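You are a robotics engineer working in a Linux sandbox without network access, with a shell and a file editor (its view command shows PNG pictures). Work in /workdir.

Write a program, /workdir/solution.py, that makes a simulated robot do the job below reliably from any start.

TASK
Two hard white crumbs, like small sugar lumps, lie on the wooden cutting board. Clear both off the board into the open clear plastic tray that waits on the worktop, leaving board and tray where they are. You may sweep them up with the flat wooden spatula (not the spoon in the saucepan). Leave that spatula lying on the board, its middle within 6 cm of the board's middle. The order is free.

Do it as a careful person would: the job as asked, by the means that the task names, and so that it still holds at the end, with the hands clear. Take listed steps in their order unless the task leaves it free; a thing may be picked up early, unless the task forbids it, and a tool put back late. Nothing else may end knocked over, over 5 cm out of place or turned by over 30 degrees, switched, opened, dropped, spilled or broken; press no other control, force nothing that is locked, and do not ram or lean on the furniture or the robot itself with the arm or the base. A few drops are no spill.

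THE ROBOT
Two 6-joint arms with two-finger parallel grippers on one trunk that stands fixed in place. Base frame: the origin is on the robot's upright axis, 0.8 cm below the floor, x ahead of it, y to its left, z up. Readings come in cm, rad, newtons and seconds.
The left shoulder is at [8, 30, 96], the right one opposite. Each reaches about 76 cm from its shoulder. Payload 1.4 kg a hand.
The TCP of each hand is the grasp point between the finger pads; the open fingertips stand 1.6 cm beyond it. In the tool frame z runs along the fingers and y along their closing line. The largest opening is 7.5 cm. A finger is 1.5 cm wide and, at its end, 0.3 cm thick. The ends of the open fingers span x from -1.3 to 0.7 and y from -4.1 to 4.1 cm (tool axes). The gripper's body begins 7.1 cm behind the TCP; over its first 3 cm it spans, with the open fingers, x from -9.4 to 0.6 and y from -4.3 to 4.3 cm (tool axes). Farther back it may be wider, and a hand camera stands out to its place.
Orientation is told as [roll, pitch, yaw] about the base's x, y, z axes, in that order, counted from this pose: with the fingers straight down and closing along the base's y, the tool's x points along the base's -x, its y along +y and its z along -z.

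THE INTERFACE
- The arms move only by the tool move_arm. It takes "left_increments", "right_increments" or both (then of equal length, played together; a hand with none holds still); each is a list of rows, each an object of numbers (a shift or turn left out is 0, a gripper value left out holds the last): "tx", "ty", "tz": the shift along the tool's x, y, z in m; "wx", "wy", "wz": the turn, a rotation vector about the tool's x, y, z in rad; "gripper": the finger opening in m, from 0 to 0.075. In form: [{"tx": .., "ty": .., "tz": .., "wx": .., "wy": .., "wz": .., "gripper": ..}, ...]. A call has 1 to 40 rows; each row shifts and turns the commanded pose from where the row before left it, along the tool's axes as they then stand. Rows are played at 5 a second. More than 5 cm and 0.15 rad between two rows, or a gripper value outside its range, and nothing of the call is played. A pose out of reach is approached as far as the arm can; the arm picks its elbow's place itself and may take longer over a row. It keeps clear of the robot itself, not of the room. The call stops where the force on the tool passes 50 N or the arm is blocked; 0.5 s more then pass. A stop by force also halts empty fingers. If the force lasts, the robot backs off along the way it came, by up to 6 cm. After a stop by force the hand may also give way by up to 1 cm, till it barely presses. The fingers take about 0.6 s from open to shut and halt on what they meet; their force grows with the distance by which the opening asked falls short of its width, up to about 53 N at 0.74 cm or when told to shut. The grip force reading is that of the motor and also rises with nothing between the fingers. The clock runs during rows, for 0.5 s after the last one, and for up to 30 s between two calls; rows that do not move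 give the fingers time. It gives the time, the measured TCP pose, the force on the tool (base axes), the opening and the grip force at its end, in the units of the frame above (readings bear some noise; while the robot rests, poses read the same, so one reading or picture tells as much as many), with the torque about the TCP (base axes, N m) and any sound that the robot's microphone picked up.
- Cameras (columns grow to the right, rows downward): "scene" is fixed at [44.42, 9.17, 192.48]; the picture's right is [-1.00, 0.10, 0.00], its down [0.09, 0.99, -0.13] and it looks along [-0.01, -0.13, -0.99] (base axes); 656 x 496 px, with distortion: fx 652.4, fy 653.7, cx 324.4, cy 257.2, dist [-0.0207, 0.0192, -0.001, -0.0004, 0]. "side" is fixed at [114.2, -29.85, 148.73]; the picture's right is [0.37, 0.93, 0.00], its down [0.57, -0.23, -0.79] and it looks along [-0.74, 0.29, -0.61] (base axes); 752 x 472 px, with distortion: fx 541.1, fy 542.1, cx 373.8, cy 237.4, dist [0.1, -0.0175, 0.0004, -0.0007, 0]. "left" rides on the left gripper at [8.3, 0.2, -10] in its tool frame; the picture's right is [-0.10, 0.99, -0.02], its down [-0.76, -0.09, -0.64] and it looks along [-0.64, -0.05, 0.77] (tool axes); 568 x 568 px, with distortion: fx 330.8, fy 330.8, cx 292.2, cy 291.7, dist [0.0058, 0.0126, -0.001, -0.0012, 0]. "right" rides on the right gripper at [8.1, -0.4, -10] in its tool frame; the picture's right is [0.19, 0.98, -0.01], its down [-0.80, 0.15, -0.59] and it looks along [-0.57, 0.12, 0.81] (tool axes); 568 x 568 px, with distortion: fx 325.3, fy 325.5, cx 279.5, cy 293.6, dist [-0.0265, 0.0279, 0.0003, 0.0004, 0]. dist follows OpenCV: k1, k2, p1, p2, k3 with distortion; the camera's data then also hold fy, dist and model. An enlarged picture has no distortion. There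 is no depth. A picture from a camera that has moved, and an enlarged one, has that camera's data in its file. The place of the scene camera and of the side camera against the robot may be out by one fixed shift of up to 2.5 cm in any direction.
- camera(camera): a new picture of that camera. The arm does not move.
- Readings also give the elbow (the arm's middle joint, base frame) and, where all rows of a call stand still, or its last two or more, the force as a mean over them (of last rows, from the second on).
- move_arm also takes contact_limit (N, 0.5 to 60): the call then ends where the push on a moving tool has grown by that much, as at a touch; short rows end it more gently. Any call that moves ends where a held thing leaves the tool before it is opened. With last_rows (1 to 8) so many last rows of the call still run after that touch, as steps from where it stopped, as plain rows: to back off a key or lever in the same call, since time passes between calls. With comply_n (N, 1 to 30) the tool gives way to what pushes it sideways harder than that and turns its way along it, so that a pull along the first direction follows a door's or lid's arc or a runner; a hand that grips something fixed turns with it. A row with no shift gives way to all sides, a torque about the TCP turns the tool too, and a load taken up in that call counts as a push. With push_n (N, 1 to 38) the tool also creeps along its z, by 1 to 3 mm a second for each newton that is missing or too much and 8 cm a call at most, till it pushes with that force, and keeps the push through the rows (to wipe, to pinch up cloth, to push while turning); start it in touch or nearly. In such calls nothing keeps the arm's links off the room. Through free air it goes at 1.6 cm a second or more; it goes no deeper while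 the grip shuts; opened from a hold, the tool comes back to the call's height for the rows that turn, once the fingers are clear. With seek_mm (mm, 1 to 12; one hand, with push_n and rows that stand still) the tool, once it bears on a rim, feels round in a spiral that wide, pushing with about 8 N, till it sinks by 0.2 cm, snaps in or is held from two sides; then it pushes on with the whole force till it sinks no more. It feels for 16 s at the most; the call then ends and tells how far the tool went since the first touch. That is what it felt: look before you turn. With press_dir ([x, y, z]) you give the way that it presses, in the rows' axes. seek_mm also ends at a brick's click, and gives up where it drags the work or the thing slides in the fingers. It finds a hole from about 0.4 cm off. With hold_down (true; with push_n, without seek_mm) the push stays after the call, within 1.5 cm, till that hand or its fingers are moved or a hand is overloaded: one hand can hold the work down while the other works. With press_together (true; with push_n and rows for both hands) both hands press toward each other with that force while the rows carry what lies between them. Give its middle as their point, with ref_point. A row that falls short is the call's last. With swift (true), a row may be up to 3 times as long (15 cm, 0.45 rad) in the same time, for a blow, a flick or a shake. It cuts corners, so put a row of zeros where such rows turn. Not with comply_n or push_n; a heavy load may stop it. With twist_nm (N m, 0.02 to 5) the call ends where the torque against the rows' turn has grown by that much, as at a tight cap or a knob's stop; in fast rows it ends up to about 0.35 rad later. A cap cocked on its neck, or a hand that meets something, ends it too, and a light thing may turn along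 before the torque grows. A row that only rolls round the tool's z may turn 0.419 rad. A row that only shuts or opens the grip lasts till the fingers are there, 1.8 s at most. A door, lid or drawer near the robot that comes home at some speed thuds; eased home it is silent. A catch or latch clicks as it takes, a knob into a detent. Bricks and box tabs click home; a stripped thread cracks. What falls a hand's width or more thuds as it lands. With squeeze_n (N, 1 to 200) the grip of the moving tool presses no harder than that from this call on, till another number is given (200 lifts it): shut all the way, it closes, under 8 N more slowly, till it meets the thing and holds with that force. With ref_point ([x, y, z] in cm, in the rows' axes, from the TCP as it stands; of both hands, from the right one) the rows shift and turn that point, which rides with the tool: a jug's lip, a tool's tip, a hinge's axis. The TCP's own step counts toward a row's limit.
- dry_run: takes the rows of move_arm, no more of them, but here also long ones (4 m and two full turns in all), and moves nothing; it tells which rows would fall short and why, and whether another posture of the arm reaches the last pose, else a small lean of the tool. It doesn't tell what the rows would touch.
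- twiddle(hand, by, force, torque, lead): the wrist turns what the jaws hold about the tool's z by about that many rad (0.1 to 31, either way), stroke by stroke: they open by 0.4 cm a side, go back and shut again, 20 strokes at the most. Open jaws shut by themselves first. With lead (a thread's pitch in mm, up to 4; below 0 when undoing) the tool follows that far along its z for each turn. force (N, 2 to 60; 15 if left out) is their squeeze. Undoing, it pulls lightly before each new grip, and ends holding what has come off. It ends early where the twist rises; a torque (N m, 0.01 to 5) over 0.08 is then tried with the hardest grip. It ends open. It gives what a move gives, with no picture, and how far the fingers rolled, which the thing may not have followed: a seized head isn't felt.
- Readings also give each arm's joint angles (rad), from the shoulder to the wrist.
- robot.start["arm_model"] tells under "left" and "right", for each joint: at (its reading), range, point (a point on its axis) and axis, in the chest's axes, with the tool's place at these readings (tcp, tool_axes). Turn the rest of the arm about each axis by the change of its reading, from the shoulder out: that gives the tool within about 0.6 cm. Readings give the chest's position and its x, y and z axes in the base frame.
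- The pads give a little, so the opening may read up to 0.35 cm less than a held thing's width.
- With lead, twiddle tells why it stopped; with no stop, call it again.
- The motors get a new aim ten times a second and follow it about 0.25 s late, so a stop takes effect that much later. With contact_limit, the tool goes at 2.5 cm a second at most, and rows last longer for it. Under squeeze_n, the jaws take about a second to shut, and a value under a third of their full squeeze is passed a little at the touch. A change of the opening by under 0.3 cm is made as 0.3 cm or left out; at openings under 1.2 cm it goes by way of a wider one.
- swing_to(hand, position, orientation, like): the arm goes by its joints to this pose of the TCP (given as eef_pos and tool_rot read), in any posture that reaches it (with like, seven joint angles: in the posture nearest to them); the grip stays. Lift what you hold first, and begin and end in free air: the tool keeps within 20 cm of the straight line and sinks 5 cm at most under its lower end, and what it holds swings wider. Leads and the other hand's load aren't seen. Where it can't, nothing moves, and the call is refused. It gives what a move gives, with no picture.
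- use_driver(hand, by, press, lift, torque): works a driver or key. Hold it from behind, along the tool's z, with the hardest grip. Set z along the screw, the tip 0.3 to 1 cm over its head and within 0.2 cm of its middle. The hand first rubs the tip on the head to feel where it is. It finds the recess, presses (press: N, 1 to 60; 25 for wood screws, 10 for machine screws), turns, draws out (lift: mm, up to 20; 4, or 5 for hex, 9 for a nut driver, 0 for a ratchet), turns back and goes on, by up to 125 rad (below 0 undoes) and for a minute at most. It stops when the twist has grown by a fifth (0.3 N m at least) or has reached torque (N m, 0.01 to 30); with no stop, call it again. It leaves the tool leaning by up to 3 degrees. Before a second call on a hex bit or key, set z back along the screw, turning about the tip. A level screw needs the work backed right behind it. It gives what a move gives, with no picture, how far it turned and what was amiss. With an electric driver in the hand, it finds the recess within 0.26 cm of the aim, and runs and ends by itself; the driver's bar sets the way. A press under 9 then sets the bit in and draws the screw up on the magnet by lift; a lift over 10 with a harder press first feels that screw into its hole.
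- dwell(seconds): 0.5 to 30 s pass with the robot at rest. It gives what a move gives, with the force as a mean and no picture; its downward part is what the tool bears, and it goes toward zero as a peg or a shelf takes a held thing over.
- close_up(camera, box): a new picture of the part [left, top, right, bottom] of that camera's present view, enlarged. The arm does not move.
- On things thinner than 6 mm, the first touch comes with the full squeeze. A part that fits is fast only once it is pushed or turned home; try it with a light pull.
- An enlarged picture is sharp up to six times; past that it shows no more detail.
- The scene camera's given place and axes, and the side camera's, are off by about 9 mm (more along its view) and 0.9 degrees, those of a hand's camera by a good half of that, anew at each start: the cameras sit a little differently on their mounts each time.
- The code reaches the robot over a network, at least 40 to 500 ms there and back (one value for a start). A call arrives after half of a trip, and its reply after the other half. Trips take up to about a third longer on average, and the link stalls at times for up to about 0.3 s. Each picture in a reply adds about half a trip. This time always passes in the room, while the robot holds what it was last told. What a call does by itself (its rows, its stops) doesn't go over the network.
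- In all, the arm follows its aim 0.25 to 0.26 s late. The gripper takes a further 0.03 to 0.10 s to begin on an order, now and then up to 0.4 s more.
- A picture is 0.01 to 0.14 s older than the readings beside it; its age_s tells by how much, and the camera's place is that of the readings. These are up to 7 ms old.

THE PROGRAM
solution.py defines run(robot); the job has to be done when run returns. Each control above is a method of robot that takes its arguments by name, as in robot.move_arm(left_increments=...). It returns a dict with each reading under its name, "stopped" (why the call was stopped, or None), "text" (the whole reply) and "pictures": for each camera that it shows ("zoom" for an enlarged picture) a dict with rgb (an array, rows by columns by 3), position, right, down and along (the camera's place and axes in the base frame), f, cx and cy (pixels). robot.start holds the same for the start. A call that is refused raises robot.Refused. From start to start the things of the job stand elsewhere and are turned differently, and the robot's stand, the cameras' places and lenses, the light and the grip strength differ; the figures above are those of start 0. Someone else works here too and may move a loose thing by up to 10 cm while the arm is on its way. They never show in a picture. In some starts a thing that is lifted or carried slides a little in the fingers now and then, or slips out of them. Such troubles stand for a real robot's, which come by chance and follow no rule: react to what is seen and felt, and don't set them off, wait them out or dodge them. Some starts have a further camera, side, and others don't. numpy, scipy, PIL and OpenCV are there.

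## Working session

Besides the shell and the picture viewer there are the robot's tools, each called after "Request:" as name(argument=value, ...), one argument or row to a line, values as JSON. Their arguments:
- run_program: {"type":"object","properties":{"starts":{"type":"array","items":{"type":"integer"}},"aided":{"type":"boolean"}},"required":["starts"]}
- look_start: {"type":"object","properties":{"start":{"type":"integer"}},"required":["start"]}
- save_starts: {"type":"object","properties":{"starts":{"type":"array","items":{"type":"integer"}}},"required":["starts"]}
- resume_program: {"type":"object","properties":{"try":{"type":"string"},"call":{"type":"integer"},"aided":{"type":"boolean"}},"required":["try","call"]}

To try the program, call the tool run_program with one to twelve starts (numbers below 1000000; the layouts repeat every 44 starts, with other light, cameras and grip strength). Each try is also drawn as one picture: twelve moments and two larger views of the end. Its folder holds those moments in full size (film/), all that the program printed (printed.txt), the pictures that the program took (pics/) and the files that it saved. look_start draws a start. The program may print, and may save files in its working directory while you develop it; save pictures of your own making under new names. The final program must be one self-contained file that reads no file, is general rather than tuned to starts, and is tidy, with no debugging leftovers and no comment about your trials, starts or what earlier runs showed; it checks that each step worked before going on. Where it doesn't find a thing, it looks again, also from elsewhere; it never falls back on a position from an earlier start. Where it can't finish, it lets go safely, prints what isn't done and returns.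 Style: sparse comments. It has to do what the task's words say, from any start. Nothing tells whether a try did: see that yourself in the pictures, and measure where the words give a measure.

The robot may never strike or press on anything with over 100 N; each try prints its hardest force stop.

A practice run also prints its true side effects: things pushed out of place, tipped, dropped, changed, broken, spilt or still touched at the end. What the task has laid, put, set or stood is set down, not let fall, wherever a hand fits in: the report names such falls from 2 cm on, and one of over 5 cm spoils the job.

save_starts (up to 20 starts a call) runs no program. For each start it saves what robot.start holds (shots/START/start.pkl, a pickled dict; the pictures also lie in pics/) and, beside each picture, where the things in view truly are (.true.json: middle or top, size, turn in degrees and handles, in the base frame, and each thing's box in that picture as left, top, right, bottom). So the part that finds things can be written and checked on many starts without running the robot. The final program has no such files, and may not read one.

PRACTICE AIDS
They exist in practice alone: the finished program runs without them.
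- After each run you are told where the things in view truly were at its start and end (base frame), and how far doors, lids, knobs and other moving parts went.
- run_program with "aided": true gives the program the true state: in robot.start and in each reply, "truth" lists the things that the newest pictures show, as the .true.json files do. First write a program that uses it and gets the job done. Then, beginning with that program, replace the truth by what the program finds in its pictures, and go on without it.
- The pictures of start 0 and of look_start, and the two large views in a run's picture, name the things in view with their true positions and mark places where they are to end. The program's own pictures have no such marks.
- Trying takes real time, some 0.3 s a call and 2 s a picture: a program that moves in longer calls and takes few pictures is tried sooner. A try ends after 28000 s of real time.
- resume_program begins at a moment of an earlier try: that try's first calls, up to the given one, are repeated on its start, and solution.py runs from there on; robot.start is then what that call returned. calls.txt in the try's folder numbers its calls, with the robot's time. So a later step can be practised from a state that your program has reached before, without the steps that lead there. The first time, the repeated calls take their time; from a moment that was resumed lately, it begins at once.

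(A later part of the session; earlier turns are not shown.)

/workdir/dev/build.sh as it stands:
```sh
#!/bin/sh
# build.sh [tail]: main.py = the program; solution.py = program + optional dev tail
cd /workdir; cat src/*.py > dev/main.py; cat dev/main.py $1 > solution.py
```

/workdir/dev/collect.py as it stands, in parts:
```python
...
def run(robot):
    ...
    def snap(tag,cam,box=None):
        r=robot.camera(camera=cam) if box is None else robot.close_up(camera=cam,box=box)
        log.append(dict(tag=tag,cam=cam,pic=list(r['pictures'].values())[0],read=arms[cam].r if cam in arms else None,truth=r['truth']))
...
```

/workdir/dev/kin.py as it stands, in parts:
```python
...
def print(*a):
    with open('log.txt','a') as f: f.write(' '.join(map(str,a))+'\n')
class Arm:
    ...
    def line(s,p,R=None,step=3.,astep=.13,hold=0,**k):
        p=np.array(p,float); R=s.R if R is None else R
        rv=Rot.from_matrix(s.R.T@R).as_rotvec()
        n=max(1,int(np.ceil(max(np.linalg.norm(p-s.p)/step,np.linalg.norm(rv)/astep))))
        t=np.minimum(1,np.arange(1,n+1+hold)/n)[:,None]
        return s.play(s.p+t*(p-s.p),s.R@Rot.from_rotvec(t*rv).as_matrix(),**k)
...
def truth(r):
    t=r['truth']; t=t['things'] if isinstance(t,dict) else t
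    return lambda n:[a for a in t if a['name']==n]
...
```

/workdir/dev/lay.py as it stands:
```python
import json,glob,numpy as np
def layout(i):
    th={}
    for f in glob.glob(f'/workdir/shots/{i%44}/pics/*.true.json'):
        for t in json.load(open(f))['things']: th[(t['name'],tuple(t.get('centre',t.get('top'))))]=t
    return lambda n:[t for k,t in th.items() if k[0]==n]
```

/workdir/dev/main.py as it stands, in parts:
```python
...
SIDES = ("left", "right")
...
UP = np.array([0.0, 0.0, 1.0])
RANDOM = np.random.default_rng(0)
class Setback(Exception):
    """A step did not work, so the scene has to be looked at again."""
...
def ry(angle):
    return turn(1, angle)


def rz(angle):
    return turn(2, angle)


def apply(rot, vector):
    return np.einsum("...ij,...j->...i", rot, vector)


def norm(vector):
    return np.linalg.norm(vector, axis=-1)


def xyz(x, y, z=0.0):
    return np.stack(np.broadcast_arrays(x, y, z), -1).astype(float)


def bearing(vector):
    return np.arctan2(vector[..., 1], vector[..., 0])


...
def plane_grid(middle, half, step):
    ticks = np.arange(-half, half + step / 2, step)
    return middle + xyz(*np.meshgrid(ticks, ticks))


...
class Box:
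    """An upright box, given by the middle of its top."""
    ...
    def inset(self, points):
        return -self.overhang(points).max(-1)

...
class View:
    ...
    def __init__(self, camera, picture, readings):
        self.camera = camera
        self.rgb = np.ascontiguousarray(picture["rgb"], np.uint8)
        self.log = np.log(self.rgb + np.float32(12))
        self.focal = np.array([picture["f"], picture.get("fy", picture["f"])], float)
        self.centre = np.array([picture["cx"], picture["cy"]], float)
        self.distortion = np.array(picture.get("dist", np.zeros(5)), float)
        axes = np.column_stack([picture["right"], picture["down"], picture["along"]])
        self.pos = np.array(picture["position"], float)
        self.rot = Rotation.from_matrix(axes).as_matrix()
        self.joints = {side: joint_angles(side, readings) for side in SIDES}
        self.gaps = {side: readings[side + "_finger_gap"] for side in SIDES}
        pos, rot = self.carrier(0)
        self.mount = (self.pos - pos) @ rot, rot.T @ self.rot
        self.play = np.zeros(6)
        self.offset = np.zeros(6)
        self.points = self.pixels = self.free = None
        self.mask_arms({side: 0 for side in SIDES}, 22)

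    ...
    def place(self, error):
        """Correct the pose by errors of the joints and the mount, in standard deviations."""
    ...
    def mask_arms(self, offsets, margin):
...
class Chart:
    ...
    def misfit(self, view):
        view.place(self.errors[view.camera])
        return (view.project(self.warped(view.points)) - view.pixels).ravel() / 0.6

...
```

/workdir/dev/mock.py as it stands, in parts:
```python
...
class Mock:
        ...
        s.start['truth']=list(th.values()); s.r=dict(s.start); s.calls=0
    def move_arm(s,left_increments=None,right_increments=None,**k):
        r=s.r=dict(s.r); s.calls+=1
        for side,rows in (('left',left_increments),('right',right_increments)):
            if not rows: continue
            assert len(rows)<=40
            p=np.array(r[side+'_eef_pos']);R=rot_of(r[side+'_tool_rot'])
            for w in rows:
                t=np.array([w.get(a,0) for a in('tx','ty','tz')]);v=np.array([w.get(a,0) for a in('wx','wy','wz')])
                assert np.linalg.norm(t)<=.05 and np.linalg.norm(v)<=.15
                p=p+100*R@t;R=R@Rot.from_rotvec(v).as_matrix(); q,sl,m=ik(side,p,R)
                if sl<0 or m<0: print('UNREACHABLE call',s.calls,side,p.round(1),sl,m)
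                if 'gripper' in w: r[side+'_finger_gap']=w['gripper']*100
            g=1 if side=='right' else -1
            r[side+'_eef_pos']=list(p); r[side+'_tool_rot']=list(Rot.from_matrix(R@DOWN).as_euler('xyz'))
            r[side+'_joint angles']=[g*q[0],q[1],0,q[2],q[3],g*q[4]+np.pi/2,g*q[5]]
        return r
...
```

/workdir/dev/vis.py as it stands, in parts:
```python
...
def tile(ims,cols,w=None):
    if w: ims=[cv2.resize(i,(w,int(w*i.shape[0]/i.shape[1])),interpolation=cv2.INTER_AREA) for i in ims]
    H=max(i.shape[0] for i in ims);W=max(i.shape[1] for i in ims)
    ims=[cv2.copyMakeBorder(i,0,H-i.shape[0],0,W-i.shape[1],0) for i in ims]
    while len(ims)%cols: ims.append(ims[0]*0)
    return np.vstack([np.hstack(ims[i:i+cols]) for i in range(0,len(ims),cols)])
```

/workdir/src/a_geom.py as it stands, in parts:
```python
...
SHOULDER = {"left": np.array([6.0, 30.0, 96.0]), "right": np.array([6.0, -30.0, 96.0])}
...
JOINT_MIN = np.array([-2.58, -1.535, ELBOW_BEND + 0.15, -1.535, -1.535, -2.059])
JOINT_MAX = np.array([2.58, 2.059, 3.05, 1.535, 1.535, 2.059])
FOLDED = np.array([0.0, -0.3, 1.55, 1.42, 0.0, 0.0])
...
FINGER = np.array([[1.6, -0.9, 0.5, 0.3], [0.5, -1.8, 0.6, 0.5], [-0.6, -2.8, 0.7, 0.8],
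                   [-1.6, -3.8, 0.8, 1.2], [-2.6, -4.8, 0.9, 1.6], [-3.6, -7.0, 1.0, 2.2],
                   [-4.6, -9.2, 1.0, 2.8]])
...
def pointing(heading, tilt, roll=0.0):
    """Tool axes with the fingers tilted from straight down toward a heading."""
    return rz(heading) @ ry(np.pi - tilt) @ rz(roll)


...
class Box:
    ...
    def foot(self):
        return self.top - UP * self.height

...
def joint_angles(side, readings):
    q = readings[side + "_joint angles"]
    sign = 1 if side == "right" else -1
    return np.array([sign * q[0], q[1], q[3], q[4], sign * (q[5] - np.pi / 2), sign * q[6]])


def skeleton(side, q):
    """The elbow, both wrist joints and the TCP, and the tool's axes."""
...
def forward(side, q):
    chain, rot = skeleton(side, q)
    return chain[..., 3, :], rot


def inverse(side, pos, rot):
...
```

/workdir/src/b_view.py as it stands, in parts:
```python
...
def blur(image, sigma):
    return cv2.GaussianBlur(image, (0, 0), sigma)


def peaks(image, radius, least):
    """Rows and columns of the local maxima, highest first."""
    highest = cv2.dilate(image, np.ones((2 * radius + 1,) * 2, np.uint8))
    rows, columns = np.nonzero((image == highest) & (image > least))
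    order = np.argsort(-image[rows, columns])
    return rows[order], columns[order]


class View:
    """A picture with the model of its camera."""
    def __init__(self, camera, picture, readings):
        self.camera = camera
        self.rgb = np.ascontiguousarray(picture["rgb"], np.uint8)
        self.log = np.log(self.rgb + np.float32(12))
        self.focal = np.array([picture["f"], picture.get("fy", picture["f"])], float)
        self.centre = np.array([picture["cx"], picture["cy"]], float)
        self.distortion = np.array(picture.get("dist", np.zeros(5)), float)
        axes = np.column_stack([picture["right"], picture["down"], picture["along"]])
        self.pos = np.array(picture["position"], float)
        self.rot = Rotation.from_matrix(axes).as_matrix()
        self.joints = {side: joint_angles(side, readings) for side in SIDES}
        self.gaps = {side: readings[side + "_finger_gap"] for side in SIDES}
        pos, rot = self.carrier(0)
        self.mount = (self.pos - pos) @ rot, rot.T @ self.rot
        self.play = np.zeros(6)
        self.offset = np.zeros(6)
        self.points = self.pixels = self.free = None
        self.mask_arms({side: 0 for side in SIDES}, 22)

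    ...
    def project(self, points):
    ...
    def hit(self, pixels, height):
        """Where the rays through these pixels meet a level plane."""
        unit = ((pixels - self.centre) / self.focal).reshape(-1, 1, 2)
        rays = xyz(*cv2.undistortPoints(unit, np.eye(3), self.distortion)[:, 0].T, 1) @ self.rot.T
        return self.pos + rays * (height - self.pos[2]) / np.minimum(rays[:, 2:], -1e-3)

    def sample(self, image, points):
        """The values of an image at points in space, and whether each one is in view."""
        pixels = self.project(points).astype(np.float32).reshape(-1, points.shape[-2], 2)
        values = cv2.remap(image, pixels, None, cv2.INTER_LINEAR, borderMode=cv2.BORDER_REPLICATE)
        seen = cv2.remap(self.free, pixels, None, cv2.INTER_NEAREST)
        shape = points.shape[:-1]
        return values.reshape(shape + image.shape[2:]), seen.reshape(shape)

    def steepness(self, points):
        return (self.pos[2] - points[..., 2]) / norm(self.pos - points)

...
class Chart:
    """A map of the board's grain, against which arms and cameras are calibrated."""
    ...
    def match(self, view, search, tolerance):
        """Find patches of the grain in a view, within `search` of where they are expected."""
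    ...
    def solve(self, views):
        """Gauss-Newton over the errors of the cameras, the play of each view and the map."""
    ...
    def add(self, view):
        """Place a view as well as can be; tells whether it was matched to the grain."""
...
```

View /workdir/dev/v.png

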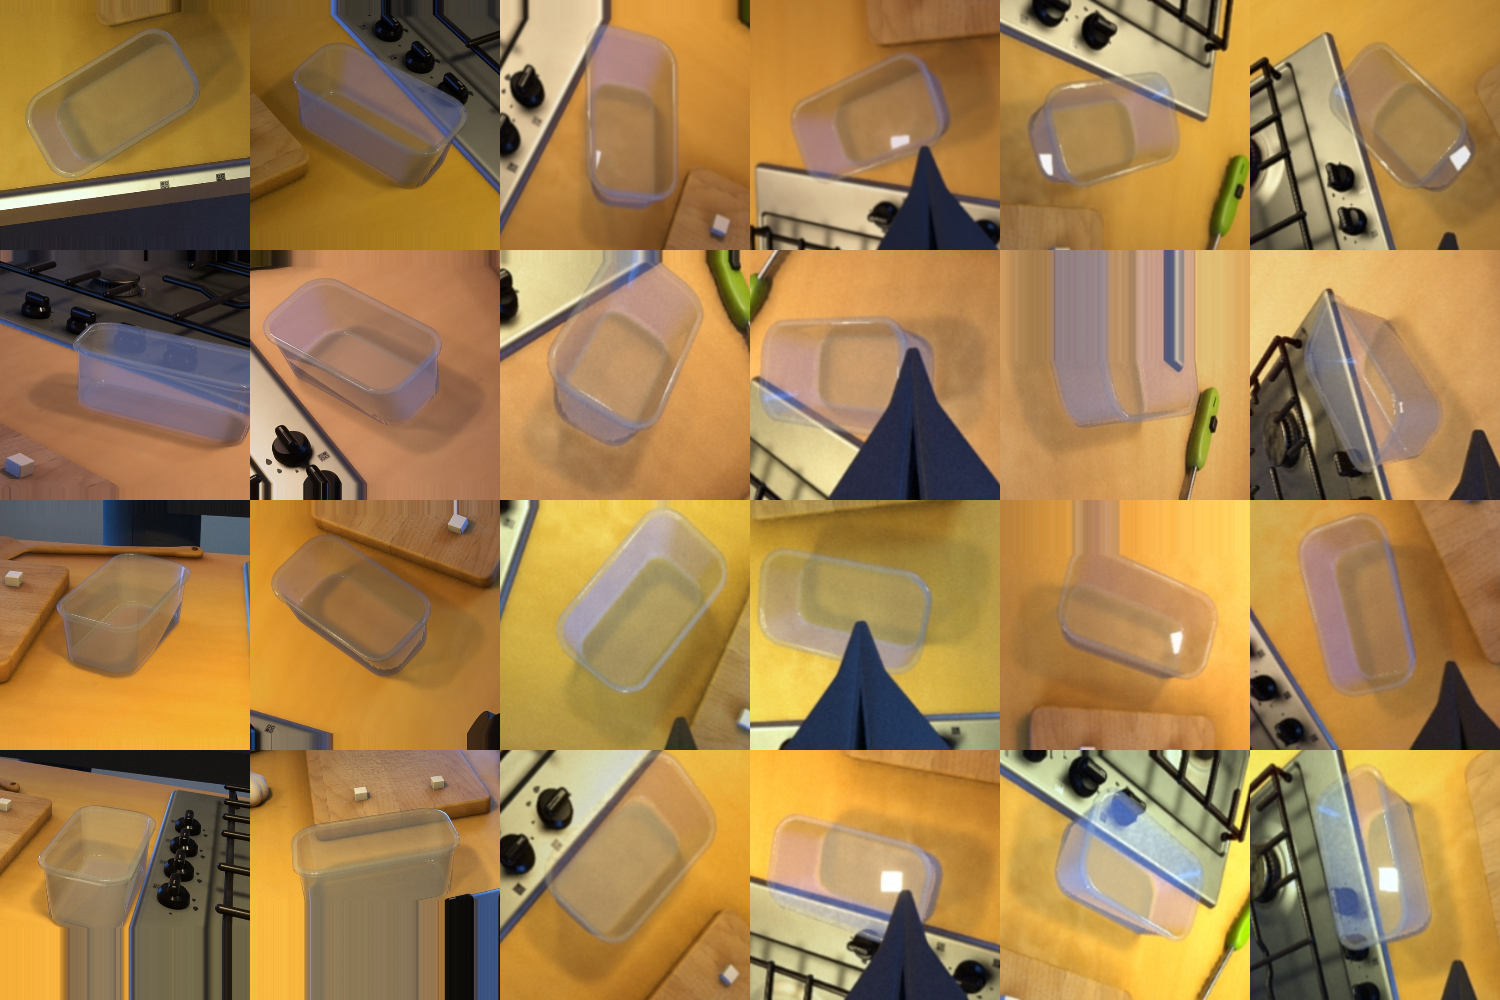

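```bash
cd /workdir/src; cat > c_find.py <<'E'
# ---------------------------------------------------------------- finding things

BLUER = np.float32([-0.7, 0, 1])
BLADE_HALF_WIDTH, BLADE_START, HANDLE_RADIUS = 0.0965, 0.315, 0.55


@dataclass
class Spatula:
    """Its x axis runs from the handle to the blade."""
    middle: np.ndarray
    rot: np.ndarray
    length: float

    def shape(self):
        handle = xyz(np.linspace(-0.5, 0.5, 17), 0)
        x, y = np.meshgrid([BLADE_START, 0.41, 0.5], [-BLADE_HALF_WIDTH, BLADE_HALF_WIDTH])
        return self.length * np.vstack([handle, xyz(x.ravel(), y.ravel())])

    def points(self):
        return self.middle + self.shape() @ self.rot.T


def segments(corners):
    """The edges between successive corners; the inside is on their left."""
    return np.stack([corners, np.roll(corners, -1, -2)], -2)


def rectangle(half_x, half_y, z, bevel):
    x = [half_x, half_x, half_x - bevel, 0 * half_x, bevel - half_x, -half_x]
    y = [0 * half_y, half_y - bevel, half_y, half_y, half_y, half_y - bevel]
    x, y = np.stack(x + [-v for v in x], -1), np.stack(y + [-v for v in y], -1)
    return segments(xyz(x, y, np.asarray(z)[..., None]))


# Outlines take rows of x, y, z, yaw and their own measures. They give edges in their own frame.

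def board_outline(values):
    half_x, half_y, thickness = values[:, 4:].T
    return np.concatenate([rectangle(half_x, half_y, z, 1.2) for z in (-0.1, -thickness)], 1)


def tray_outline(values):
    return rectangle(values[:, 4], values[:, 5], 0.0, 1.4)


def crumb_outline(values):
    return segments(values[:, 4, None, None] * xyz([1, -1, -1, 1], [1, 1, -1, -1]))


def spatula_outline(values):
    x = np.array([-0.5, -0.41, -0.25, -0.1, 0.06, 0.22, BLADE_START, 0.41, 0.5])
    y = np.array([0.02, 0.021, 0.018, 0.018, 0.018, 0.018, 0.095, BLADE_HALF_WIDTH, 0.095])
    edges = segments(xyz(np.r_[x, x[::-1]], np.r_[-y, y[::-1]]))
    return apply(ry(values[:, 5, None, None]), values[:, 4, None, None, None] * edges)


def contrast(step, tint):
    size = norm(step) if tint is None else np.maximum(step @ tint, 0)
    return size / (size + 0.1)


def outline_score(views, outline, values, width, tint=None):
    """The mean contrast across an outline's edges, for each row of values."""
    edges = values[:, None, None, :3] + apply(rz(values[:, 3, None, None]), outline(values))
    along = np.linspace(0.15, 0.85, 5)[:, None]
    total, weights = 0.1, 0.5
    for view in views:
        middles = edges.mean(2)
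        across = np.cross(view.pos - middles, edges[:, :, 1] - edges[:, :, 0])
        across *= width / norm(across)[..., None]
        points = edges[:, :, :1] + along * (edges[:, :, 1:] - edges[:, :, :1])
        points = np.stack([points + across[:, :, None], points - across[:, :, None]], 1)
        sigma = 0.6 * width * view.focal[0] / norm(view.pos - values[0, :3])
        colours, seen = view.sample(view.blurred(sigma), points.reshape(len(values), -1, 3))
        colours = colours.reshape(points.shape).mean(3)
        weight = seen.reshape(points.shape[:-1]).min((1, 3)) * view.steepness(middles)
        total = total + weight * contrast(colours[:, 0] - colours[:, 1], tint)
        weights = weights + weight
    return np.sqrt(total / weights).mean(1) ** 2


def fit_outline(views, outline, start, spread, tint=None):
    """Refine an outline's values by the cross-entropy method; gives its score and values."""
    start, spread = np.array(start, float), np.array(spread, float)
    mean, cover = np.zeros(len(start)), np.eye(len(start))
    for width in np.repeat([0.3, 0.2, 0.12], 4):
        trials = RANDOM.multivariate_normal(mean, cover, 160)
        scores = outline_score(views, outline, start + spread * trials, width, tint)
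        best = trials[np.argsort(0.002 * (trials ** 2).sum(1) - scores)[:16]]
        mean, cover = best.mean(0), 0.25 * cover + 0.75 * np.cov(best.T)
    values = start + spread * mean
    return outline_score(views, outline, values[None], 0.15, tint)[0], values


def search_outline(views, outline, middle, half, measures, yaws, weight, tint=None):
    """The likeliest places and turns of an outline in a level square."""
    step, ways = 0.3, np.arange(24) * np.pi / 12
    grid = plane_grid(middle, half, step / 2)
    total, weights = 0.1, 0.5
    for view in views:
        log, seen = view.sample(view.log, grid)
        by_y, by_x = (3.5 * g[::2, ::2] for g in np.gradient(blur(log, 1.2), axis=(0, 1)))
        seen = (seen * view.steepness(grid))[::2, ::2].astype(np.float32)
        steps = [by_y * float(np.cos(way)) - by_x * float(np.sin(way)) for way in ways]
        total, weights = total + seen * [contrast(s, tint) for s in steps], weights + seen
    maps = total / weights
    maps -= 0.4 * (np.roll(maps, 6, 0) + np.roll(maps, -6, 0))
    maps = np.array([cv2.dilate(m, np.ones((3, 3))) for m in maps.clip(0)])
    size, border = maps.shape[1], 70
    maps = np.pad(maps, ((0, 0), (border, border), (border, border)))
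    edges = outline(np.array([[0, 0, 0, 0, *measures]], float))[0]
    scores = np.zeros((len(yaws), size, size), np.float32)
    for score, yaw in zip(scores, yaws):
        for a, b in edges @ rz(yaw).T:
            way = round(bearing(b - a) * 12 / np.pi) % 24
            cells = np.round((a + np.outer([0.2, 0.5, 0.8], b - a)) / step).astype(int) + border
            score += np.sqrt(sum(maps[way, y:y + size, x:x + size] for x, y, _ in cells))
    grid = grid[::2, ::2]
    rows, columns = peaks(scores.max(0) * weight(grid).astype(np.float32), 4, 0)
    return [[*grid[r, c], yaws[scores[:, r, c].argmax()], *measures]
            for r, c in zip(rows[:6], columns[:6])]


def warmth(views, points):
    """The share of the views in which each point has the warm colour of wood."""
    total, weights = 0, 0.01
    for view in views:
        log, seen = view.sample(view.blurred(1), points)
        total = total + seen * (log @ [1, -0.5, -0.5] > 0.12) * (log[..., 0] > np.log(55))
        weights = weights + seen
    return total / weights


def find_board(chart):
    agreement = chart.agreement[::4, ::4].clip(0, 0.7) - 0.3
    offsets, half = plane_grid(np.zeros(3), 20, 0.4), np.array([16.0, 11.0])
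    yaws = np.arange(0, np.pi, 0.04)
    kernels = [Box(np.zeros(3), yaw, half, 0).inset(offsets) > 0 for yaw in yaws]
    fits = np.array([cv2.filter2D(agreement, -1, k / k.sum(), borderType=cv2.BORDER_CONSTANT)
                     for k in kernels])
    if fits.max() < 0:
        raise Setback("the board was not found")
    index, row, column = np.unravel_index(fits.argmax(), fits.shape)
    start = [*chart.grid()[4 * row, 4 * column], yaws[index], *half, 2.2]
    fits = [fit_outline(chart.views, board_outline, start, [1, 1, 0, 0.04, 0.7, 0.5, 0.1])
            for _ in range(2)]
    values = max(fits, key=lambda fit: fit[0])[1]
    return Box(values[:3], values[3], values[4:6], values[6])


def fit_tray(views, start):
    return fit_outline(views, tray_outline, start, [0.6, 0.6, 0.4, 0.07, 0.4, 0.25], BLUER)


def find_tray(views, board):
    def beside_board(grid):
        return (board.inset(grid) < -2.5) * blur(warmth(views, grid - 6 * UP), 20).clip(0, 0.4)

    starts = search_outline(views, tray_outline, board.foot + 6 * UP, 45, [8, 4.45],
                            np.arange(0, np.pi, 0.08), beside_board, BLUER)
    return max((fit_tray(views, start) for start in starts[:3]), key=lambda fit: fit[0])


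def fit_spatula(views, start, pitch=0.002):
    spread = [0.6, 0.6, 0.15 + 5 * pitch, 0.03, 0.8, pitch]
    return fit_outline(views, spatula_outline, start, spread)


def find_spatula(views, board):
    def on_wood(grid):
        return blur(warmth(views, grid), 8).clip(0, 0.7)

    fits = []
    for surface, half in ((board.foot, 45), (board.top, 18)):
        starts = search_outline(views, spatula_outline, surface + HANDLE_RADIUS * UP, half,
                                [1.86 * board.half[0], 0], np.arange(0, 2 * np.pi, 0.04), on_wood)
        fits += [fit_spatula(views, start) for start in starts[:3]]
    return max(fits, key=lambda fit: fit[0])


def guess_crumbs(views):
    """A point on the board between the crumbs, from views that are not yet calibrated."""
    found = []
    for view in views:
        spots = view.spots(91)
        rows, columns = (index[:10] for index in peaks(spots, 7, 0.08))
        if len(rows) > 1:
            found.append((view, np.column_stack([columns, rows]), spots[rows, columns]))
    best, middle = 0.0, None
    for height in np.arange(78, 104, 0.5):
        pairs = []
        for view, pixels, scores in found:
            points = view.hit(pixels, height)
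            a, b = np.nonzero(1 - np.eye(len(points)))
            centres, spans = (points[a] + points[b]) / 2, points[a] - points[b]
            sound = (abs(norm(spans) - 13) < 10) & (abs(centres - [55, 0, height]) < 45).all(1)
            pairs.append((centres, spans, sound * np.sqrt(scores[a] * scores[b])))
        centres, spans, _ = (np.concatenate(column) for column in zip(*pairs))
        support = sum((s * np.exp(-(norm(centres[:, None] - c) / 7) ** 2
                                  - (norm(spans[:, None] - d) / 2.2) ** 2)).max(1)
                      for c, d, s in pairs) * np.exp(-((height - 91) / 40) ** 2)
        if support.max() > best:
            best, middle = support.max(), centres[support.argmax()] - 0.8 * UP
    return best, middle


E
python3 - <<'E'
s=open('b_view.py').read()
s=s.replace("        self.play = np.zeros(6)\n","        self.blurs = {}\n        self.play = np.zeros(6)\n")
s=s.replace("    def steepness(","""    def blurred(self, sigma):
        level = int(np.clip(round(2 * np.log2(sigma)), -1, 4))
        if level not in self.blurs:
            self.blurs[level] = blur(self.log, 2 ** (level / 2))
        return self.blurs[level]

    def steepness(""")
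open('b_view.py','w').write(s)
E
cd ../dev; cat ../src/*.py > main.py; cat > t6.py <<'E'
from main import *
import main
import pickle,time,sys
from kin import truth
from vis import tile
np.set_printoptions(suppress=True,precision=2,linewidth=200)
fo=main.fit_outline
def f(*a,**k):
    r=fo(*a,**k); print('%.2f'%r[0],end=' '); return r
main.fit_outline=f
def show(v,things):
    im=cv2.resize(v.rgb[...,::-1],None,fx=1,fy=1).copy()
    for o,x in things:
        e=x[:3]+apply(rz(x[3]),o(x[None])[0])
        for a,b in v.project(e).clip(-3000,3000): cv2.line(im,tuple((16*(a+(b-a)*.3)).astype(int)),tuple((16*(a+(b-a)*.7)).astype(int)),(0,255,0),1,cv2.LINE_AA,4)
    return im
ims=[]
for n in (0,9,10,15):
    s,log=pickle.load(open('../runs/008_start%d/log.pkl'%n,'rb')); T=truth(s)
    E=[e for e in log if e['cam'] in SIDES and e['tag'] not in('open','end')]
    V=[View(e['cam'],e['pic'],e['read']) for e in [E[i] for i in(9,17,13,10,15,0,8,4,1,2)]]
    t=time.time(); sc,mid=guess_crumbs([V[0],V[5],View('scene',s['pictures']['scene'],s)]); print(sc,mid-np.mean([c['centre'] for c in T('sugar cube')],0),time.time()-t)
    V+=[View(e['cam'],e['pic'],log[-1]['read']) for e in log if e['cam']=='scene' and e['tag']=='board']
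    ch=Chart(mid,V[0])
    for v in V[1:3]: ch.add(v)
    b=find_board(ch); m=plane_grid(b.top,20,2.2); ch.marks=m[b.inset(m)>2.5]
    for v in V[3:]: ch.add(v)
    for v in ch.views: ch.match(v,.6,.08)
    ch.solve(ch.views)
    t=time.time(); b=find_board(ch); B=T('board')[0]; print('board',b.top-B['top'],np.degrees(b.yaw)-B['yaw'],b.half*2/B['size'],b.height-B['top'][2]+T('food box')[0]['foot_top_z'][0],'%.1fs'%(time.time()-t))
    t=time.time(); sc,x=find_tray(V,b); B=T('food box')[0]; print('tray',x[:3]-[*B['centre'][:2],B['foot_top_z'][1]],np.degrees(x[3])-B['yaw'],x[4:]*2-B['size'][:2],'%.1fs'%(time.time()-t))
    t=time.time(); sc,y=find_spatula(V,b); B=T('wooden spatula')[0]; print('spat',y[:3]-B['centre'],np.degrees(y[3])-B['yaw'],y[4]-B['size'][0],'%.1fs'%(time.time()-t))
    ims+=[show(v,[(board_outline,np.r_[b.top,b.yaw,b.half,b.height]),(tray_outline,x),(spatula_outline,y)]) for v in (V[3],V[4])]
cv2.imwrite('v.png',tile(ims,4,450))
E
python3 t6.py
```

```text
1.916260637025975 [ 0.49 -0.66 -2.3 ] 0.7318196296691895
0.47 0.47 0.52 0.51 board [1.52 1.18 0.33] 181.30798186546133 [1.1  1.11] -0.019075157462950187 1.3s
0.55 0.34 0.35 tray [ 1.1   1.59 -0.  ] 180.66208752374493 [ 0.2  -0.15] 1.3s
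0.61 0.64 0.65 0.48 0.37 0.39 spat [13.57 23.63  0.18] -95.44030562862818 -0.9158852994821096 3.4s
1.0491532128567371 [3.14 0.54 0.1 ] 1.090820074081421
0.35 0.34 0.50 0.50 board [-0.38  0.26 -0.31] 180.6993685242433 [1.09 1.12] -0.11785969402441765 1.2s
0.45 0.33 0.34 tray [-0.26  0.45 -0.66] 1.2882216299466052 [0.18 0.04] 1.3s
0.62 0.49 0.46 0.48 0.37 0.35 spat [-0.07  0.34 -0.32] 0.6289521641952689 -0.4563549511101819 3.8s
1.5723839264633903 [ 0.31 -0.05  0.9 ] 0.49411487579345703
0.42 0.40 0.51 0.50 board [-0.57  0.07 -0.46] 179.55161440803454 [1.11 1.12] 0.12281117102747885 1.4s
0.65 0.37 0.31 tray [-0.56  0.41 -0.63] -0.6779649387106872 [0.06 0.18] 1.4s
0.69 0.55 0.48 0.50 0.46 0.42 spat [-0.69  0.23 -0.48] 361.069039528228 -0.16357274719534232 3.9s
1.640589652462103 [ 0.52 -1.89  0.5 ] 0.7625277042388916
0.39 0.39 0.52 0.53 board [-0.25  0.33 -0.17] 180.5921082892247 [1.11 1.11] 0.007343699596304987 1.5s
0.55 0.37 0.37 tray [-0.24  1.03 -0.77] 181.58389386130082 [0.27 0.62] 1.5s
0.62 0.49 0.52 0.50 0.41 0.41 spat [-0.54  0.16 -0.08] 360.2850970422953 0.2939688400830498 4.6s
```

View /workdir/dev/v.png

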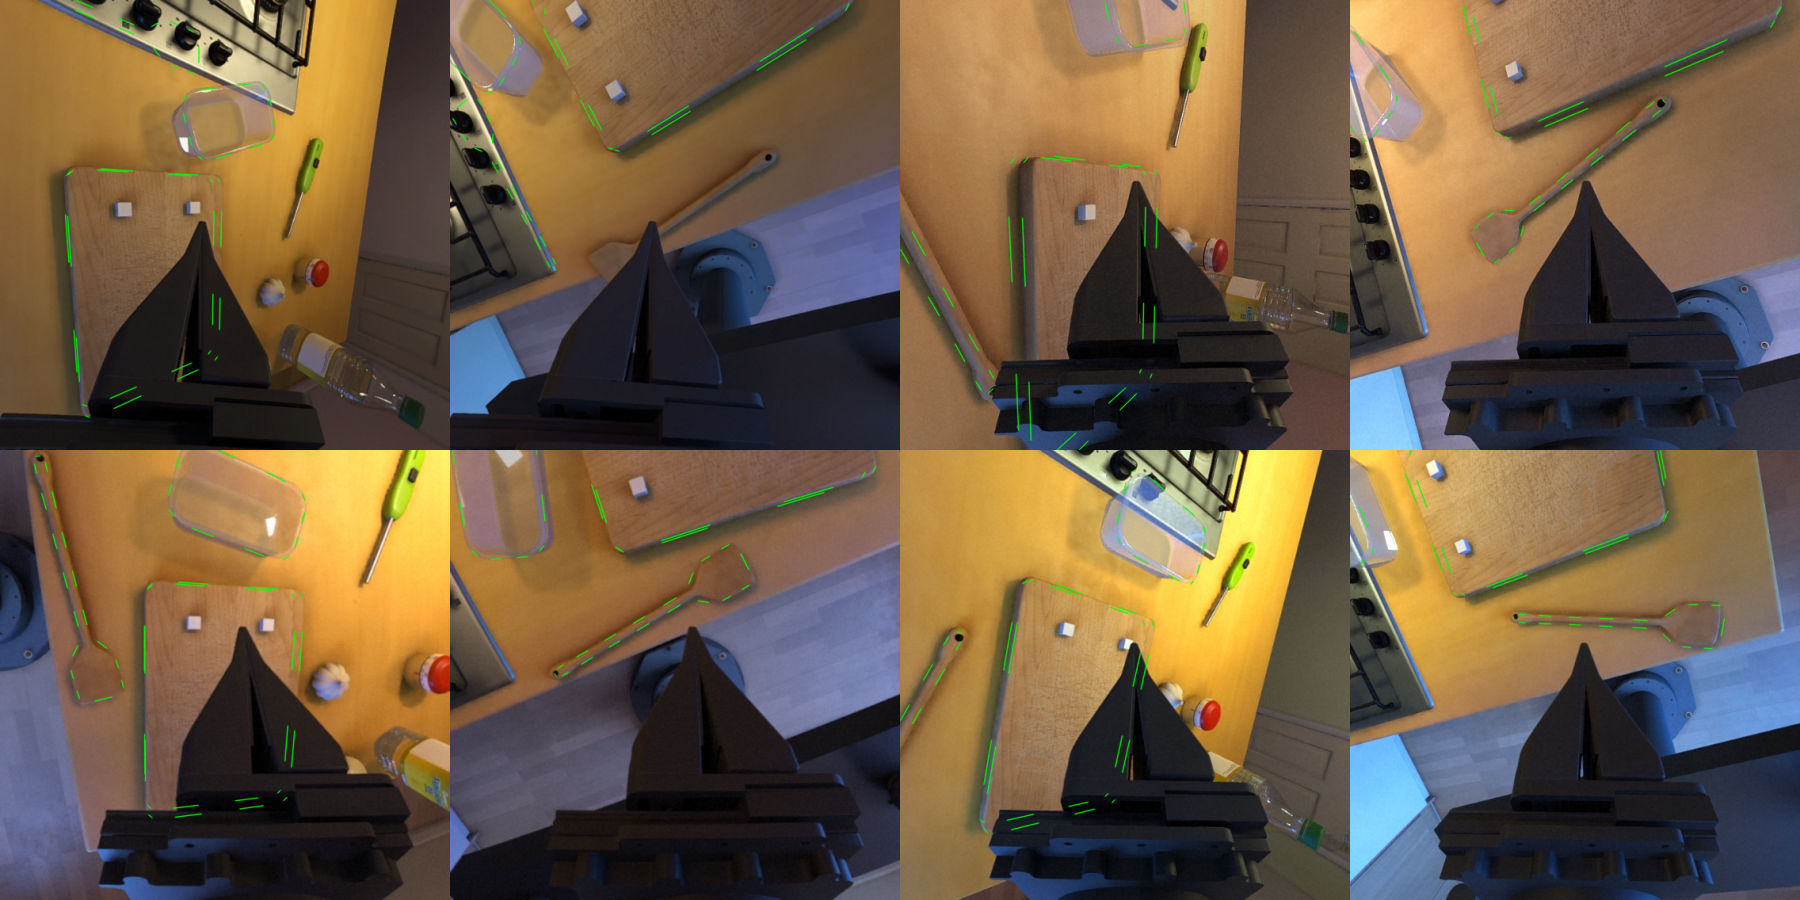

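```bash
cd /workdir/src; sed -i 's/^FOLDED = .*/FOLDED = np.array([0.0, -0.45, 1.4, 1.32, 0.0, 0.0])/' a_geom.py; cat > d_move.py <<'E'
# ---------------------------------------------------------------- moving

LOW_CLUTTER, TALL_CLUTTER, HEADROOM = 7.0, 27.0, 60.0
NO_LOAD = np.zeros((0, 3))


class Link:
    """The robot, with its newest readings."""

    def __init__(self, robot):
        self.robot = robot
        self.readings = dict(robot.start)

    def call(self, name, **arguments):
        reply = getattr(self.robot, name)(**arguments)
        self.readings.update(reply)
        return reply

    def picture(self, camera, box=None):
        if box is None:
            picture = self.call("camera", camera=camera)["pictures"][camera]
        else:
            picture = self.call("close_up", camera=camera, box=box)["pictures"]["zoom"]
        return View(camera, picture, self.readings)


class Arm:
    """One arm. Its joint angles are the read ones plus the calibrated offset."""

    def __init__(self, link, side):
        self.link, self.side, self.shoulder = link, side, SHOULDER[side]
        self.command = joint_angles(side, link.readings)
        self.home = self.command[0]
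        self.offset = np.zeros(6)
        self.load = NO_LOAD

    @property
    def q(self):
        return joint_angles(self.side, self.link.readings) + self.offset

    @property
    def gap(self):
        return self.link.readings[self.side + "_finger_gap"]

    def pose(self, q=None):
        return forward(self.side, self.q if q is None else q)

    def reach(self, pos, rot):
        """The joint angles for poses, and the least angle that is left to a joint's limit."""
        q = inverse(self.side, pos, rot)
        spare = np.minimum(q - self.offset - JOINT_MIN, JOINT_MAX - q + self.offset)
        return q, spare.min(-1)

    def raised(self, pos, rot, height):
        """The joint angles above poses, drawn back where the arm would be too short."""
        pos = pos + np.multiply.outer(height, UP)
        back = (self.shoulder - pos) * [1, 1, 0]
        for _ in range(30):
            q = inverse(self.side, pos, rot)
            short = q[..., 2:3] - self.offset[2] < JOINT_MIN[2] + 0.06
            if not short.any():
                break
            pos = pos + 0.4 * short * back / norm(back)[..., None]
        return q

    def play(self, commands, pace=1.0, grip=None, wait=0, **options):
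        corners = np.clip([self.command, *commands], JOINT_MIN, JOINT_MAX)
        corners[0] = self.command
        path = np.vstack([np.linspace(a, b, 200) for a, b in itertools.pairwise(corners)])
        pos, rot = self.pose(path)
        turns = Rotation.from_matrix(rot[:-1].swapaxes(1, 2) @ rot[1:]).magnitude()
        effort = np.max([norm(np.diff(pos, axis=0)) / 4, turns / 0.12,
                         np.abs(np.diff(path, axis=0)).max(1) / 0.16], 0)
        effort = np.r_[0, np.cumsum(effort + 1e-9)] / pace
        count = np.arange(int(effort[-1] + 0.8 * min(effort[-1], 2)) + 1) + 1
        speed = np.minimum(1, 0.4 * np.minimum(count, count[::-1]))
        stops = np.cumsum(np.r_[0, speed, np.zeros(wait)]) * effort[-1] / speed.sum()
        pos, rot = self.pose(np.column_stack([np.interp(stops, effort, j) for j in path.T]))
        back = rot[:-1].swapaxes(1, 2)
        steps = np.hstack([apply(back, np.diff(pos, axis=0)) / 100,
                           Rotation.from_matrix(back @ rot[1:]).as_rotvec()])
        fingers = {} if grip is None else {"gripper": float(grip) / 100}
        rows = [dict(zip(("tx", "ty", "tz", "wx", "wy", "wz"), step), **fingers)
                for step in steps.tolist()]
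        self.command = corners[-1]
        for first in range(0, len(rows), 40):
            part = {self.side + "_increments": rows[first:first + 40]}
            stopped = self.link.call("move_arm", **part, **options)["stopped"]
            if stopped:
                self.command = self.q - self.offset
                raise Setback(f"the {self.side} arm was stopped: {stopped}")

    def go(self, *waypoints, **options):
        self.play([q - self.offset for q in waypoints], **options)

    def set_grip(self, opening, wait=2, **options):
        self.play([self.command], grip=opening, wait=wait, **options)

    def fold_at(self, heading):
        return np.r_[heading, FOLDED[1:]] + self.offset

    def anchor(self):
        """Give the present command as an absolute pose, so that increments start from it."""
        pos, rot = self.pose(self.command)
        angles = Rotation.from_matrix(rot @ ry(np.pi)).as_euler("xyz")
        self.link.call("swing_to", hand=self.side, position=pos.tolist(),
                       orientation=angles.tolist(),
                       like=self.link.readings[self.side + "_joint angles"])

    def rise(self):
        """From the starting pose, which may hang beside the worktop, to the folded one."""
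        pos, rot = self.pose()
        near = self.shoulder + rz(self.home) @ [22, 0, max(pos[2] - self.shoulder[2], 4)]
        self.go(*inverse(self.side, np.linspace(pos, near, 4), rot), self.fold_at(self.home),
                grip=0, squeeze_n=20)
        self.anchor()


class Space:
    """What one arm keeps clear of. Beyond the ground that is known, clutter is assumed."""

    def __init__(self, arm, other, worktop, ground, solids=(), tray=None, lying=NO_LOAD):
        self.arm, self.worktop, self.solids, self.tray = arm, worktop, solids, tray
        self.ground = ConvexHull(ground[:, :2]).equations
        self.lane = ConvexHull(np.vstack([ground, arm.shoulder])[:, :2]).equations
        chain = np.vstack([other.shoulder, skeleton(other.side, other.q)[0]])
        robot = np.vstack([chain, (chain[1:] + chain[:-1]) / 2, arm.shoulder + np.outer([-4, 6], UP)])
        self.balls = np.vstack([robot, lying])
        self.radii = np.r_[np.full(len(robot), 8.0), np.full(len(lying), 0.8)]

    def room(self, points):
        above = points[..., 2] - self.worktop
        flat = xyz(points[..., 0], points[..., 1], 1)
        near = norm((points - self.arm.shoulder)[..., :2]) - 25
        off_lane = np.minimum((flat @ self.lane.T).max(-1), near)
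        rooms = [above, np.maximum(HEADROOM - above, -near),
                 np.maximum(above - LOW_CLUTTER, 4.5 - (flat @ self.ground.T).max(-1)),
                 np.maximum(above - TALL_CLUTTER, 7 - off_lane)]
        rooms += [solid.distance(points) for solid in self.solids]
        if self.tray:
            wall = np.abs(self.tray.inset(points) - 0.3) - 0.8
            over = points[..., 2] - self.tray.top[2]
            rooms.append(np.hypot(wall.clip(0), over.clip(0)))
        squares = (points ** 2).sum(-1)[..., None] + (self.balls ** 2).sum(1)
        rooms.append((np.sqrt(abs(squares - 2 * points @ self.balls.T)) - self.radii).min(-1))
        return np.min(rooms, 0)

    def clearance(self, q, gap, load=NO_LOAD):
        """The least room around hand and load; fingertips and load may rest on a surface."""
        z, back, front, thick = FINGER.T
        fingers = [xyz(x, sign * (gap / 2 + thick), z) for x in (back, front) for sign in (-1, 1)]
        plate = list(itertools.product((-9.4, -6, -2.5, 1), (-4.4, 0, 4.4), [-5.6]))
        bulk = np.array([[9, 0, -11.1, 1.6], [5, 0, -11.3, 0.9], [1.5, 0, -11.3, 0.9],
                         [-4.4, 0, -11, 3], [-4.4, 0, -17, 3.5], [-4.4, 0, -23, 4]])
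        hand = np.vstack([*fingers, plate, bulk[:, :3]])
        radii = np.r_[np.zeros(len(hand) - len(bulk)), bulk[:, 3]]
        pos, rot = self.arm.pose(q)
        pos, rot = pos[..., None, :], rot.swapaxes(-1, -2)
        lift = np.outer((0.6 * (hand[:, 2] + 1)).clip(0), UP)
        room = (self.room(pos + hand @ rot + lift) - radii).min(-1)
        if load.size:
            room = np.minimum(room, self.room(pos + load @ rot + UP).min(-1))
        return room

    def route(self, goal):
        """Waypoints from where the arm is to a goal, by a short way with room to spare."""
        arm = self.arm
        ends = np.array([arm.q, goal])
        least = min(0.6, self.clearance(ends, arm.gap, arm.load).min() - 0.1)
        for count, rise, scatter in ((60, 7, 0.0), (200, 16, 0.12), (500, 25, 0.35)):
            heights = RANDOM.uniform(0, rise, (count, 2))
            vias = arm.raised(*arm.pose(ends), heights)
            vias += RANDOM.uniform(0, 0.3, (count, 2, 1)) * (vias[:, ::-1] - vias)
            vias = np.clip(vias + RANDOM.normal(0, scatter, vias.shape),
                           JOINT_MIN + arm.offset, JOINT_MAX + arm.offset)
            stops = [ends[0], vias[:, 0], vias[:, 1], ends[1]]
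            path = np.concatenate([np.linspace(a, b, n, axis=1) for (a, b), n
                                   in zip(itertools.pairwise(stops), (10, 30, 10))], 1)
            room = self.clearance(path, arm.gap, arm.load)
            steps = norm(np.diff(arm.pose(path)[0], axis=1)) + 5 * norm(np.diff(path, axis=1))
            cost = (steps * (1 + (3 - room[:, 1:]).clip(0) ** 2)).sum(1)
            cost[room.min(1) < least] = np.inf
            if np.isfinite(cost.min()):
                return [*vias[cost.argmin()], goal]
        raise Setback(f"the {arm.side} arm has no free way")

    def viewpoint(self, mount, target, distance, roll):
        """Joint angles that show a target beside the fingers, with the wrist near a roll."""
        count, arm = 30000, self.arm
        slant = RANDOM.uniform(0, 1.2, count)
        away = distance * RANDOM.uniform(0.8, 1.7, count)
        heading = bearing(target - arm.shoulder) + RANDOM.normal(0, 0.7, count)
        sight = pointing(heading, slant, RANDOM.uniform(-2.6, 2.6, count))
        aim = Rotation.align_vectors([UP], [mount[1] @ [0, -0.3, 1]])[0].as_matrix()
        rot = sight @ aim
        q, spare = arm.reach(target - sight[:, :, 2] * away[:, None] - rot @ mount[0], rot)
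        cost = 20 * slant + abs(away - distance) + 10 * abs(q[:, 5] - roll) + 2 * abs(q[:, 4])
        q = q[spare > 0.1][np.argsort(cost[spare > 0.1])[:3000]]
        fit = (self.clearance(q, arm.gap) > 2) & (arm.pose(q)[0][:, 2] > self.worktop + 11)
        if not fit.any():
            raise Setback(f"the {arm.side} hand has no view")
        return q[fit.argmax()]


E
cat > f_job.py <<'E'
# ---------------------------------------------------------------- the job

class Job:
    def __init__(self, robot):
        self.link = Link(robot)
        self.arms = [Arm(self.link, side) for side in SIDES]
        self.first_views = {camera: View(camera, picture, robot.start)
                            for camera, picture in robot.start["pictures"].items()}
        self.fixed = [camera for camera in ("scene", "side") if camera in self.first_views]
        self.active = None
        self.middle = self.chart = self.board = self.tray = self.spatula = None
        self.crumbs, self.views = [], []

    def space(self, arm):
        other = self.arms[arm is self.arms[0]]
        if not self.board:
            return Space(arm, other, self.middle[2] + 1, Box(self.middle, 0, np.full(2, 8), 0).corners())
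        if not (self.tray and self.spatula):
            return Space(arm, other, self.board.top[2], self.board.corners(1))
        ground = np.vstack([self.board.corners(), self.tray.corners(), self.spatula.points()])
        return Space(arm, other, self.board.foot[2], ground, [self.board], self.tray)

    def take_turn(self, arm):
        """Fold the arm that is out, unless it is this one, and face this one to the work."""
        if self.active is arm:
            return
        if self.active:
            out = self.active
            heading = bearing(self.middle - out.shoulder)
            out.go(*self.space(out).route(out.fold_at(heading)), out.fold_at(out.home))
            out.anchor()
        self.active = arm
        if arm:
            arm.go(arm.fold_at(bearing(self.middle - arm.shoulder)))

    def register(self, view):
        if self.chart:
            if self.chart.add(view) and view.camera in SIDES:
                self.arms[SIDES.index(view.camera)].offset = view.offset
            view.mask_arms({arm.side: arm.offset for arm in self.arms}, 8)
        self.views.append(view)
        return view

    def look(self, arm, target, roll, distance=38):
        self.take_turn(arm)
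        space = self.space(arm)
        goal = space.viewpoint(self.first_views[arm.side].mount, target, distance, roll)
        arm.go(*space.route(goal), wait=2)
        return self.register(self.link.picture(arm.side))

    def zoom(self, points):
        """Close-ups of some points from the fixed cameras."""
        views = []
        for camera in self.fixed:
            whole = self.first_views[camera]
            pixels, size = whole.project(points), np.array(whole.rgb.shape[1::-1])
            low, high = (pixels.min(0) - 25).clip(0, size), (pixels.max(0) + 25).clip(0, size)
            if (high - low).min() > 40:
                box = [int(v) for v in (*low, *high)]
                views.append(self.register(self.link.picture(camera, box)))
        return views

    def survey(self):
        views = [self.link.picture(camera) for camera in self.fixed]
        for pan in (0, 0.6, -0.6):
            for arm in self.arms:
                arm.go(arm.fold_at(bearing(xyz(50, 0) - arm.shoulder) + pan), wait=2)
                views.append(self.link.picture(arm.side))
                arm.go(arm.fold_at(arm.home))
            support, self.middle = guess_crumbs(views)
            if support > 0.7:
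                break
        near, far = sorted(self.arms, key=lambda arm: norm(arm.shoulder - self.middle))
        first = self.look(near, self.middle, 1.9)
        self.middle = guess_crumbs(views + [first])[1]
        self.chart = chart = Chart(self.middle, first)
        for roll in (0, -1.9):
            self.look(near, chart.middle, roll)
        self.board = find_board(chart)
        grid = plane_grid(self.board.top, 20, 2.2)
        chart.marks = grid[self.board.inset(grid) > 2.5]
        self.look(near, self.board.top, -1.9, 48)
        self.look(near, self.board.top, 0.8, 24)
        self.look(near, self.board.top, 1.9, 48)
        self.take_turn(None)
        self.zoom(self.board.corners())
        if norm(far.shoulder - self.middle) < 90:
            for target, roll, distance in ((chart.middle, 1.9, 44), (self.board.top, 0.3, 44), (chart.middle, -0.5, 24), (chart.middle, -1.9, 44)):
                self.look(far, target, roll, distance)
        for view in chart.views:
            chart.match(view, 0.6, 0.08)
        chart.solve(chart.views)
        chart.settled = True
        self.board = find_board(chart)
        for view in views:
            view.place(chart.errors[view.camera])
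        self.views = views + self.views


E
cat > g_run.py <<'E'
def run(robot):
    job = Job(robot)
    for arm in job.arms:
        arm.rise()
    job.survey()
    T = truth_of(robot.start)
    for name in ("food box", "wooden spatula"):
        t = np.array(T(name)[0]["centre"])
        for roll in (-1.9, 1.9):
            job.look(job.active or min(job.arms, key=lambda a: norm(a.shoulder - t)), t, roll, 36)
    job.take_turn(None)
    for name, r in (("food box", 10), ("wooden spatula", 16)):
        job.zoom(Box(np.array(T(name)[0]["centre"]), 0, np.full(2, r), 0).corners())
    b = T("board")[0]
    print("board", job.board.top - b["top"], np.degrees(job.board.yaw) - b["yaw"], job.board.half * 2 / b["size"])
    keep(job)
E
cat > ../dev/tail.py <<'E'


# ---- development recorder
import pickle, time, traceback, builtins
np.set_printoptions(suppress=True, precision=2, linewidth=200)
def print(*a):
    with open('log.txt', 'a') as f: f.write(' '.join(map(str, a)) + '\n')
def truth_of(r):
    t = r['truth']; t = t['things'] if isinstance(t, dict) else t
    return lambda n: [a for a in t if a['name'] == n]
CALLS = []
def _call(self, name, _f=Link.call, **a):
    r = _f(self, name, **a); CALLS.append((name, a, r)); return r
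Link.call = _call
def _play(self, commands, _f=Arm.play, **k):
    try: _f(self, commands, **k)
    finally:
        r = self.link.readings; q = self.q - self.offset
        print('  #%d %.0fs' % (len(CALLS), r['time_s']), self.side[0], self.pose()[0], 'dp', forward(self.side, q)[0] - forward(self.side, self.command)[0], 'dq', np.degrees(q - self.command).round(1), 'F', r[self.side + '_force'], 'gap', self.gap, r['stopped'] or '')
Arm.play = _play
def _add(self, v, _f=Chart.add):
    ok = _f(self, v); print('  #%d view' % len(CALLS), v.camera, ok, 0 if v.points is None else len(v.points), 'play %.1f' % norm(v.play), 'rms %.2f' % (self.misfit(v).std() if ok else 0), 'z %.2f' % self.middle[2]); return ok
Chart.add = _add
def _guess(views, _f=guess_crumbs):
    r = _f(views); print('guess', r); return r
guess_crumbs = _guess
def keep(job):
    strip = lambda v: {k: (x.astype(np.uint8) if k == 'free' else x) for k, x in v.__dict__.items() if k not in ('log', 'blurs')}
    pickle.dump(dict(views=[strip(v) for v in job.views], board=job.board.__dict__), open('views.pkl', 'wb'))
def run(robot, _f=run):
    t = time.time()
    try: _f(robot)
    except Exception: print(traceback.format_exc()); builtins.print('CRASH')
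    print('real time %.0f' % (time.time() - t))
    pickle.dump((robot.start, CALLS), open('calls.pkl', 'wb'))
E
cd ../dev; ./build.sh dev/tail.py; df -h /workdir | tail -1; cat > t8.py <<'E'
from main import *
import pickle,time
from lay import layout
np.set_printoptions(suppress=True,precision=2,linewidth=200)
class R: pass
for n in (0,9,3,43,36):
    r=R(); r.start=pickle.load(open(f'../shots/{n}/start.pkl','rb'))
    for s in SIDES:
        g=1 if s=='right' else -1; r.start[s+'_joint angles']=[r.start[s+'_joint angles'][0],FOLDED[1],0,FOLDED[2],FOLDED[3],np.pi/2,0]
    r.move_arm=lambda **k:(print(len(list(k.values())[0]),end=' '),{'stopped':None})[1]
    j=Job(r); j.middle=np.mean([c['centre'] for c in layout(n)('sugar cube')],0)
    for a in j.arms:
        s0=pickle.load(open(f'../shots/{n}/start.pkl','rb')); m=View(a.side,s0['pictures'][a.side],s0).mount
        for roll in (1.9,0):
            t=time.time(); sp=j.space(a); q=sp.viewpoint(m,j.middle,38,roll); w=sp.route(q); a.go(*w)
            print(n,a.side,np.degrees(q).round(),a.pose(q)[0],sp.clearance(a.q,0).round(1),'%.1f'%(time.time()-t))
E
python3 t8.py
```

```text
/dev/vda        252G  2.2G   79G   3% /
24 0 left [-44.  38.  35.  75. -20. 110.] [ 50.67   0.64 112.55] 7.7 0.1
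30 0 left [-31.  32.  38.  79.   1.   7.] [ 45.14   6.82 109.31] 7.7 0.1
20 0 right [ 14.  37.  38.  82. -16. 109.] [ 52.57  -9.62 108.92] 7.7 0.1
25 0 right [22. 23. 49. 77. -0.  1.] [ 45.   -13.73 111.03] 7.7 0.1
31 9 left [-31.  17.  67.  46.  -8. 111.] [ 54.12   8.6  116.22] 6.9 0.4
36 9 left [-25.  23.  56.  50.  -0.  -4.] [ 52.25   8.52 112.93] 6.9 0.3
25 9 right [ 18.  38.  35.  59. -16. 107.] [ 57.88  -4.09 115.04] 6.9 0.3
25 9 right [ 18.  31.  42.  66. -12.   8.] [ 51.81 -11.06 111.12] 6.9 0.3
21 3 left [ 65.  13.  61.  72. -22. 110.] [ 14.83  73.29 117.79] 6.9 0.3
29 3 left [78. 13. 58. 79. -2.  3.] [ 13.17  66.86 112.38] 6.9 0.4Traceback (most recent call last):
  File "/workdir/dev/t8.py", line 15, in <module>
    t=time.time(); sp=j.space(a); q=sp.viewpoint(m,j.middle,38,roll); w=sp.route(q); a.go(*w)
                                    ~~~~~~~~~~~~^^^^^^^^^^^^^^^^^^^^
  File "/workdir/dev/main.py", line 822, in viewpoint
    raise Setback(f"the {arm.side} hand has no view")
main.Setback: the right hand has no view
```

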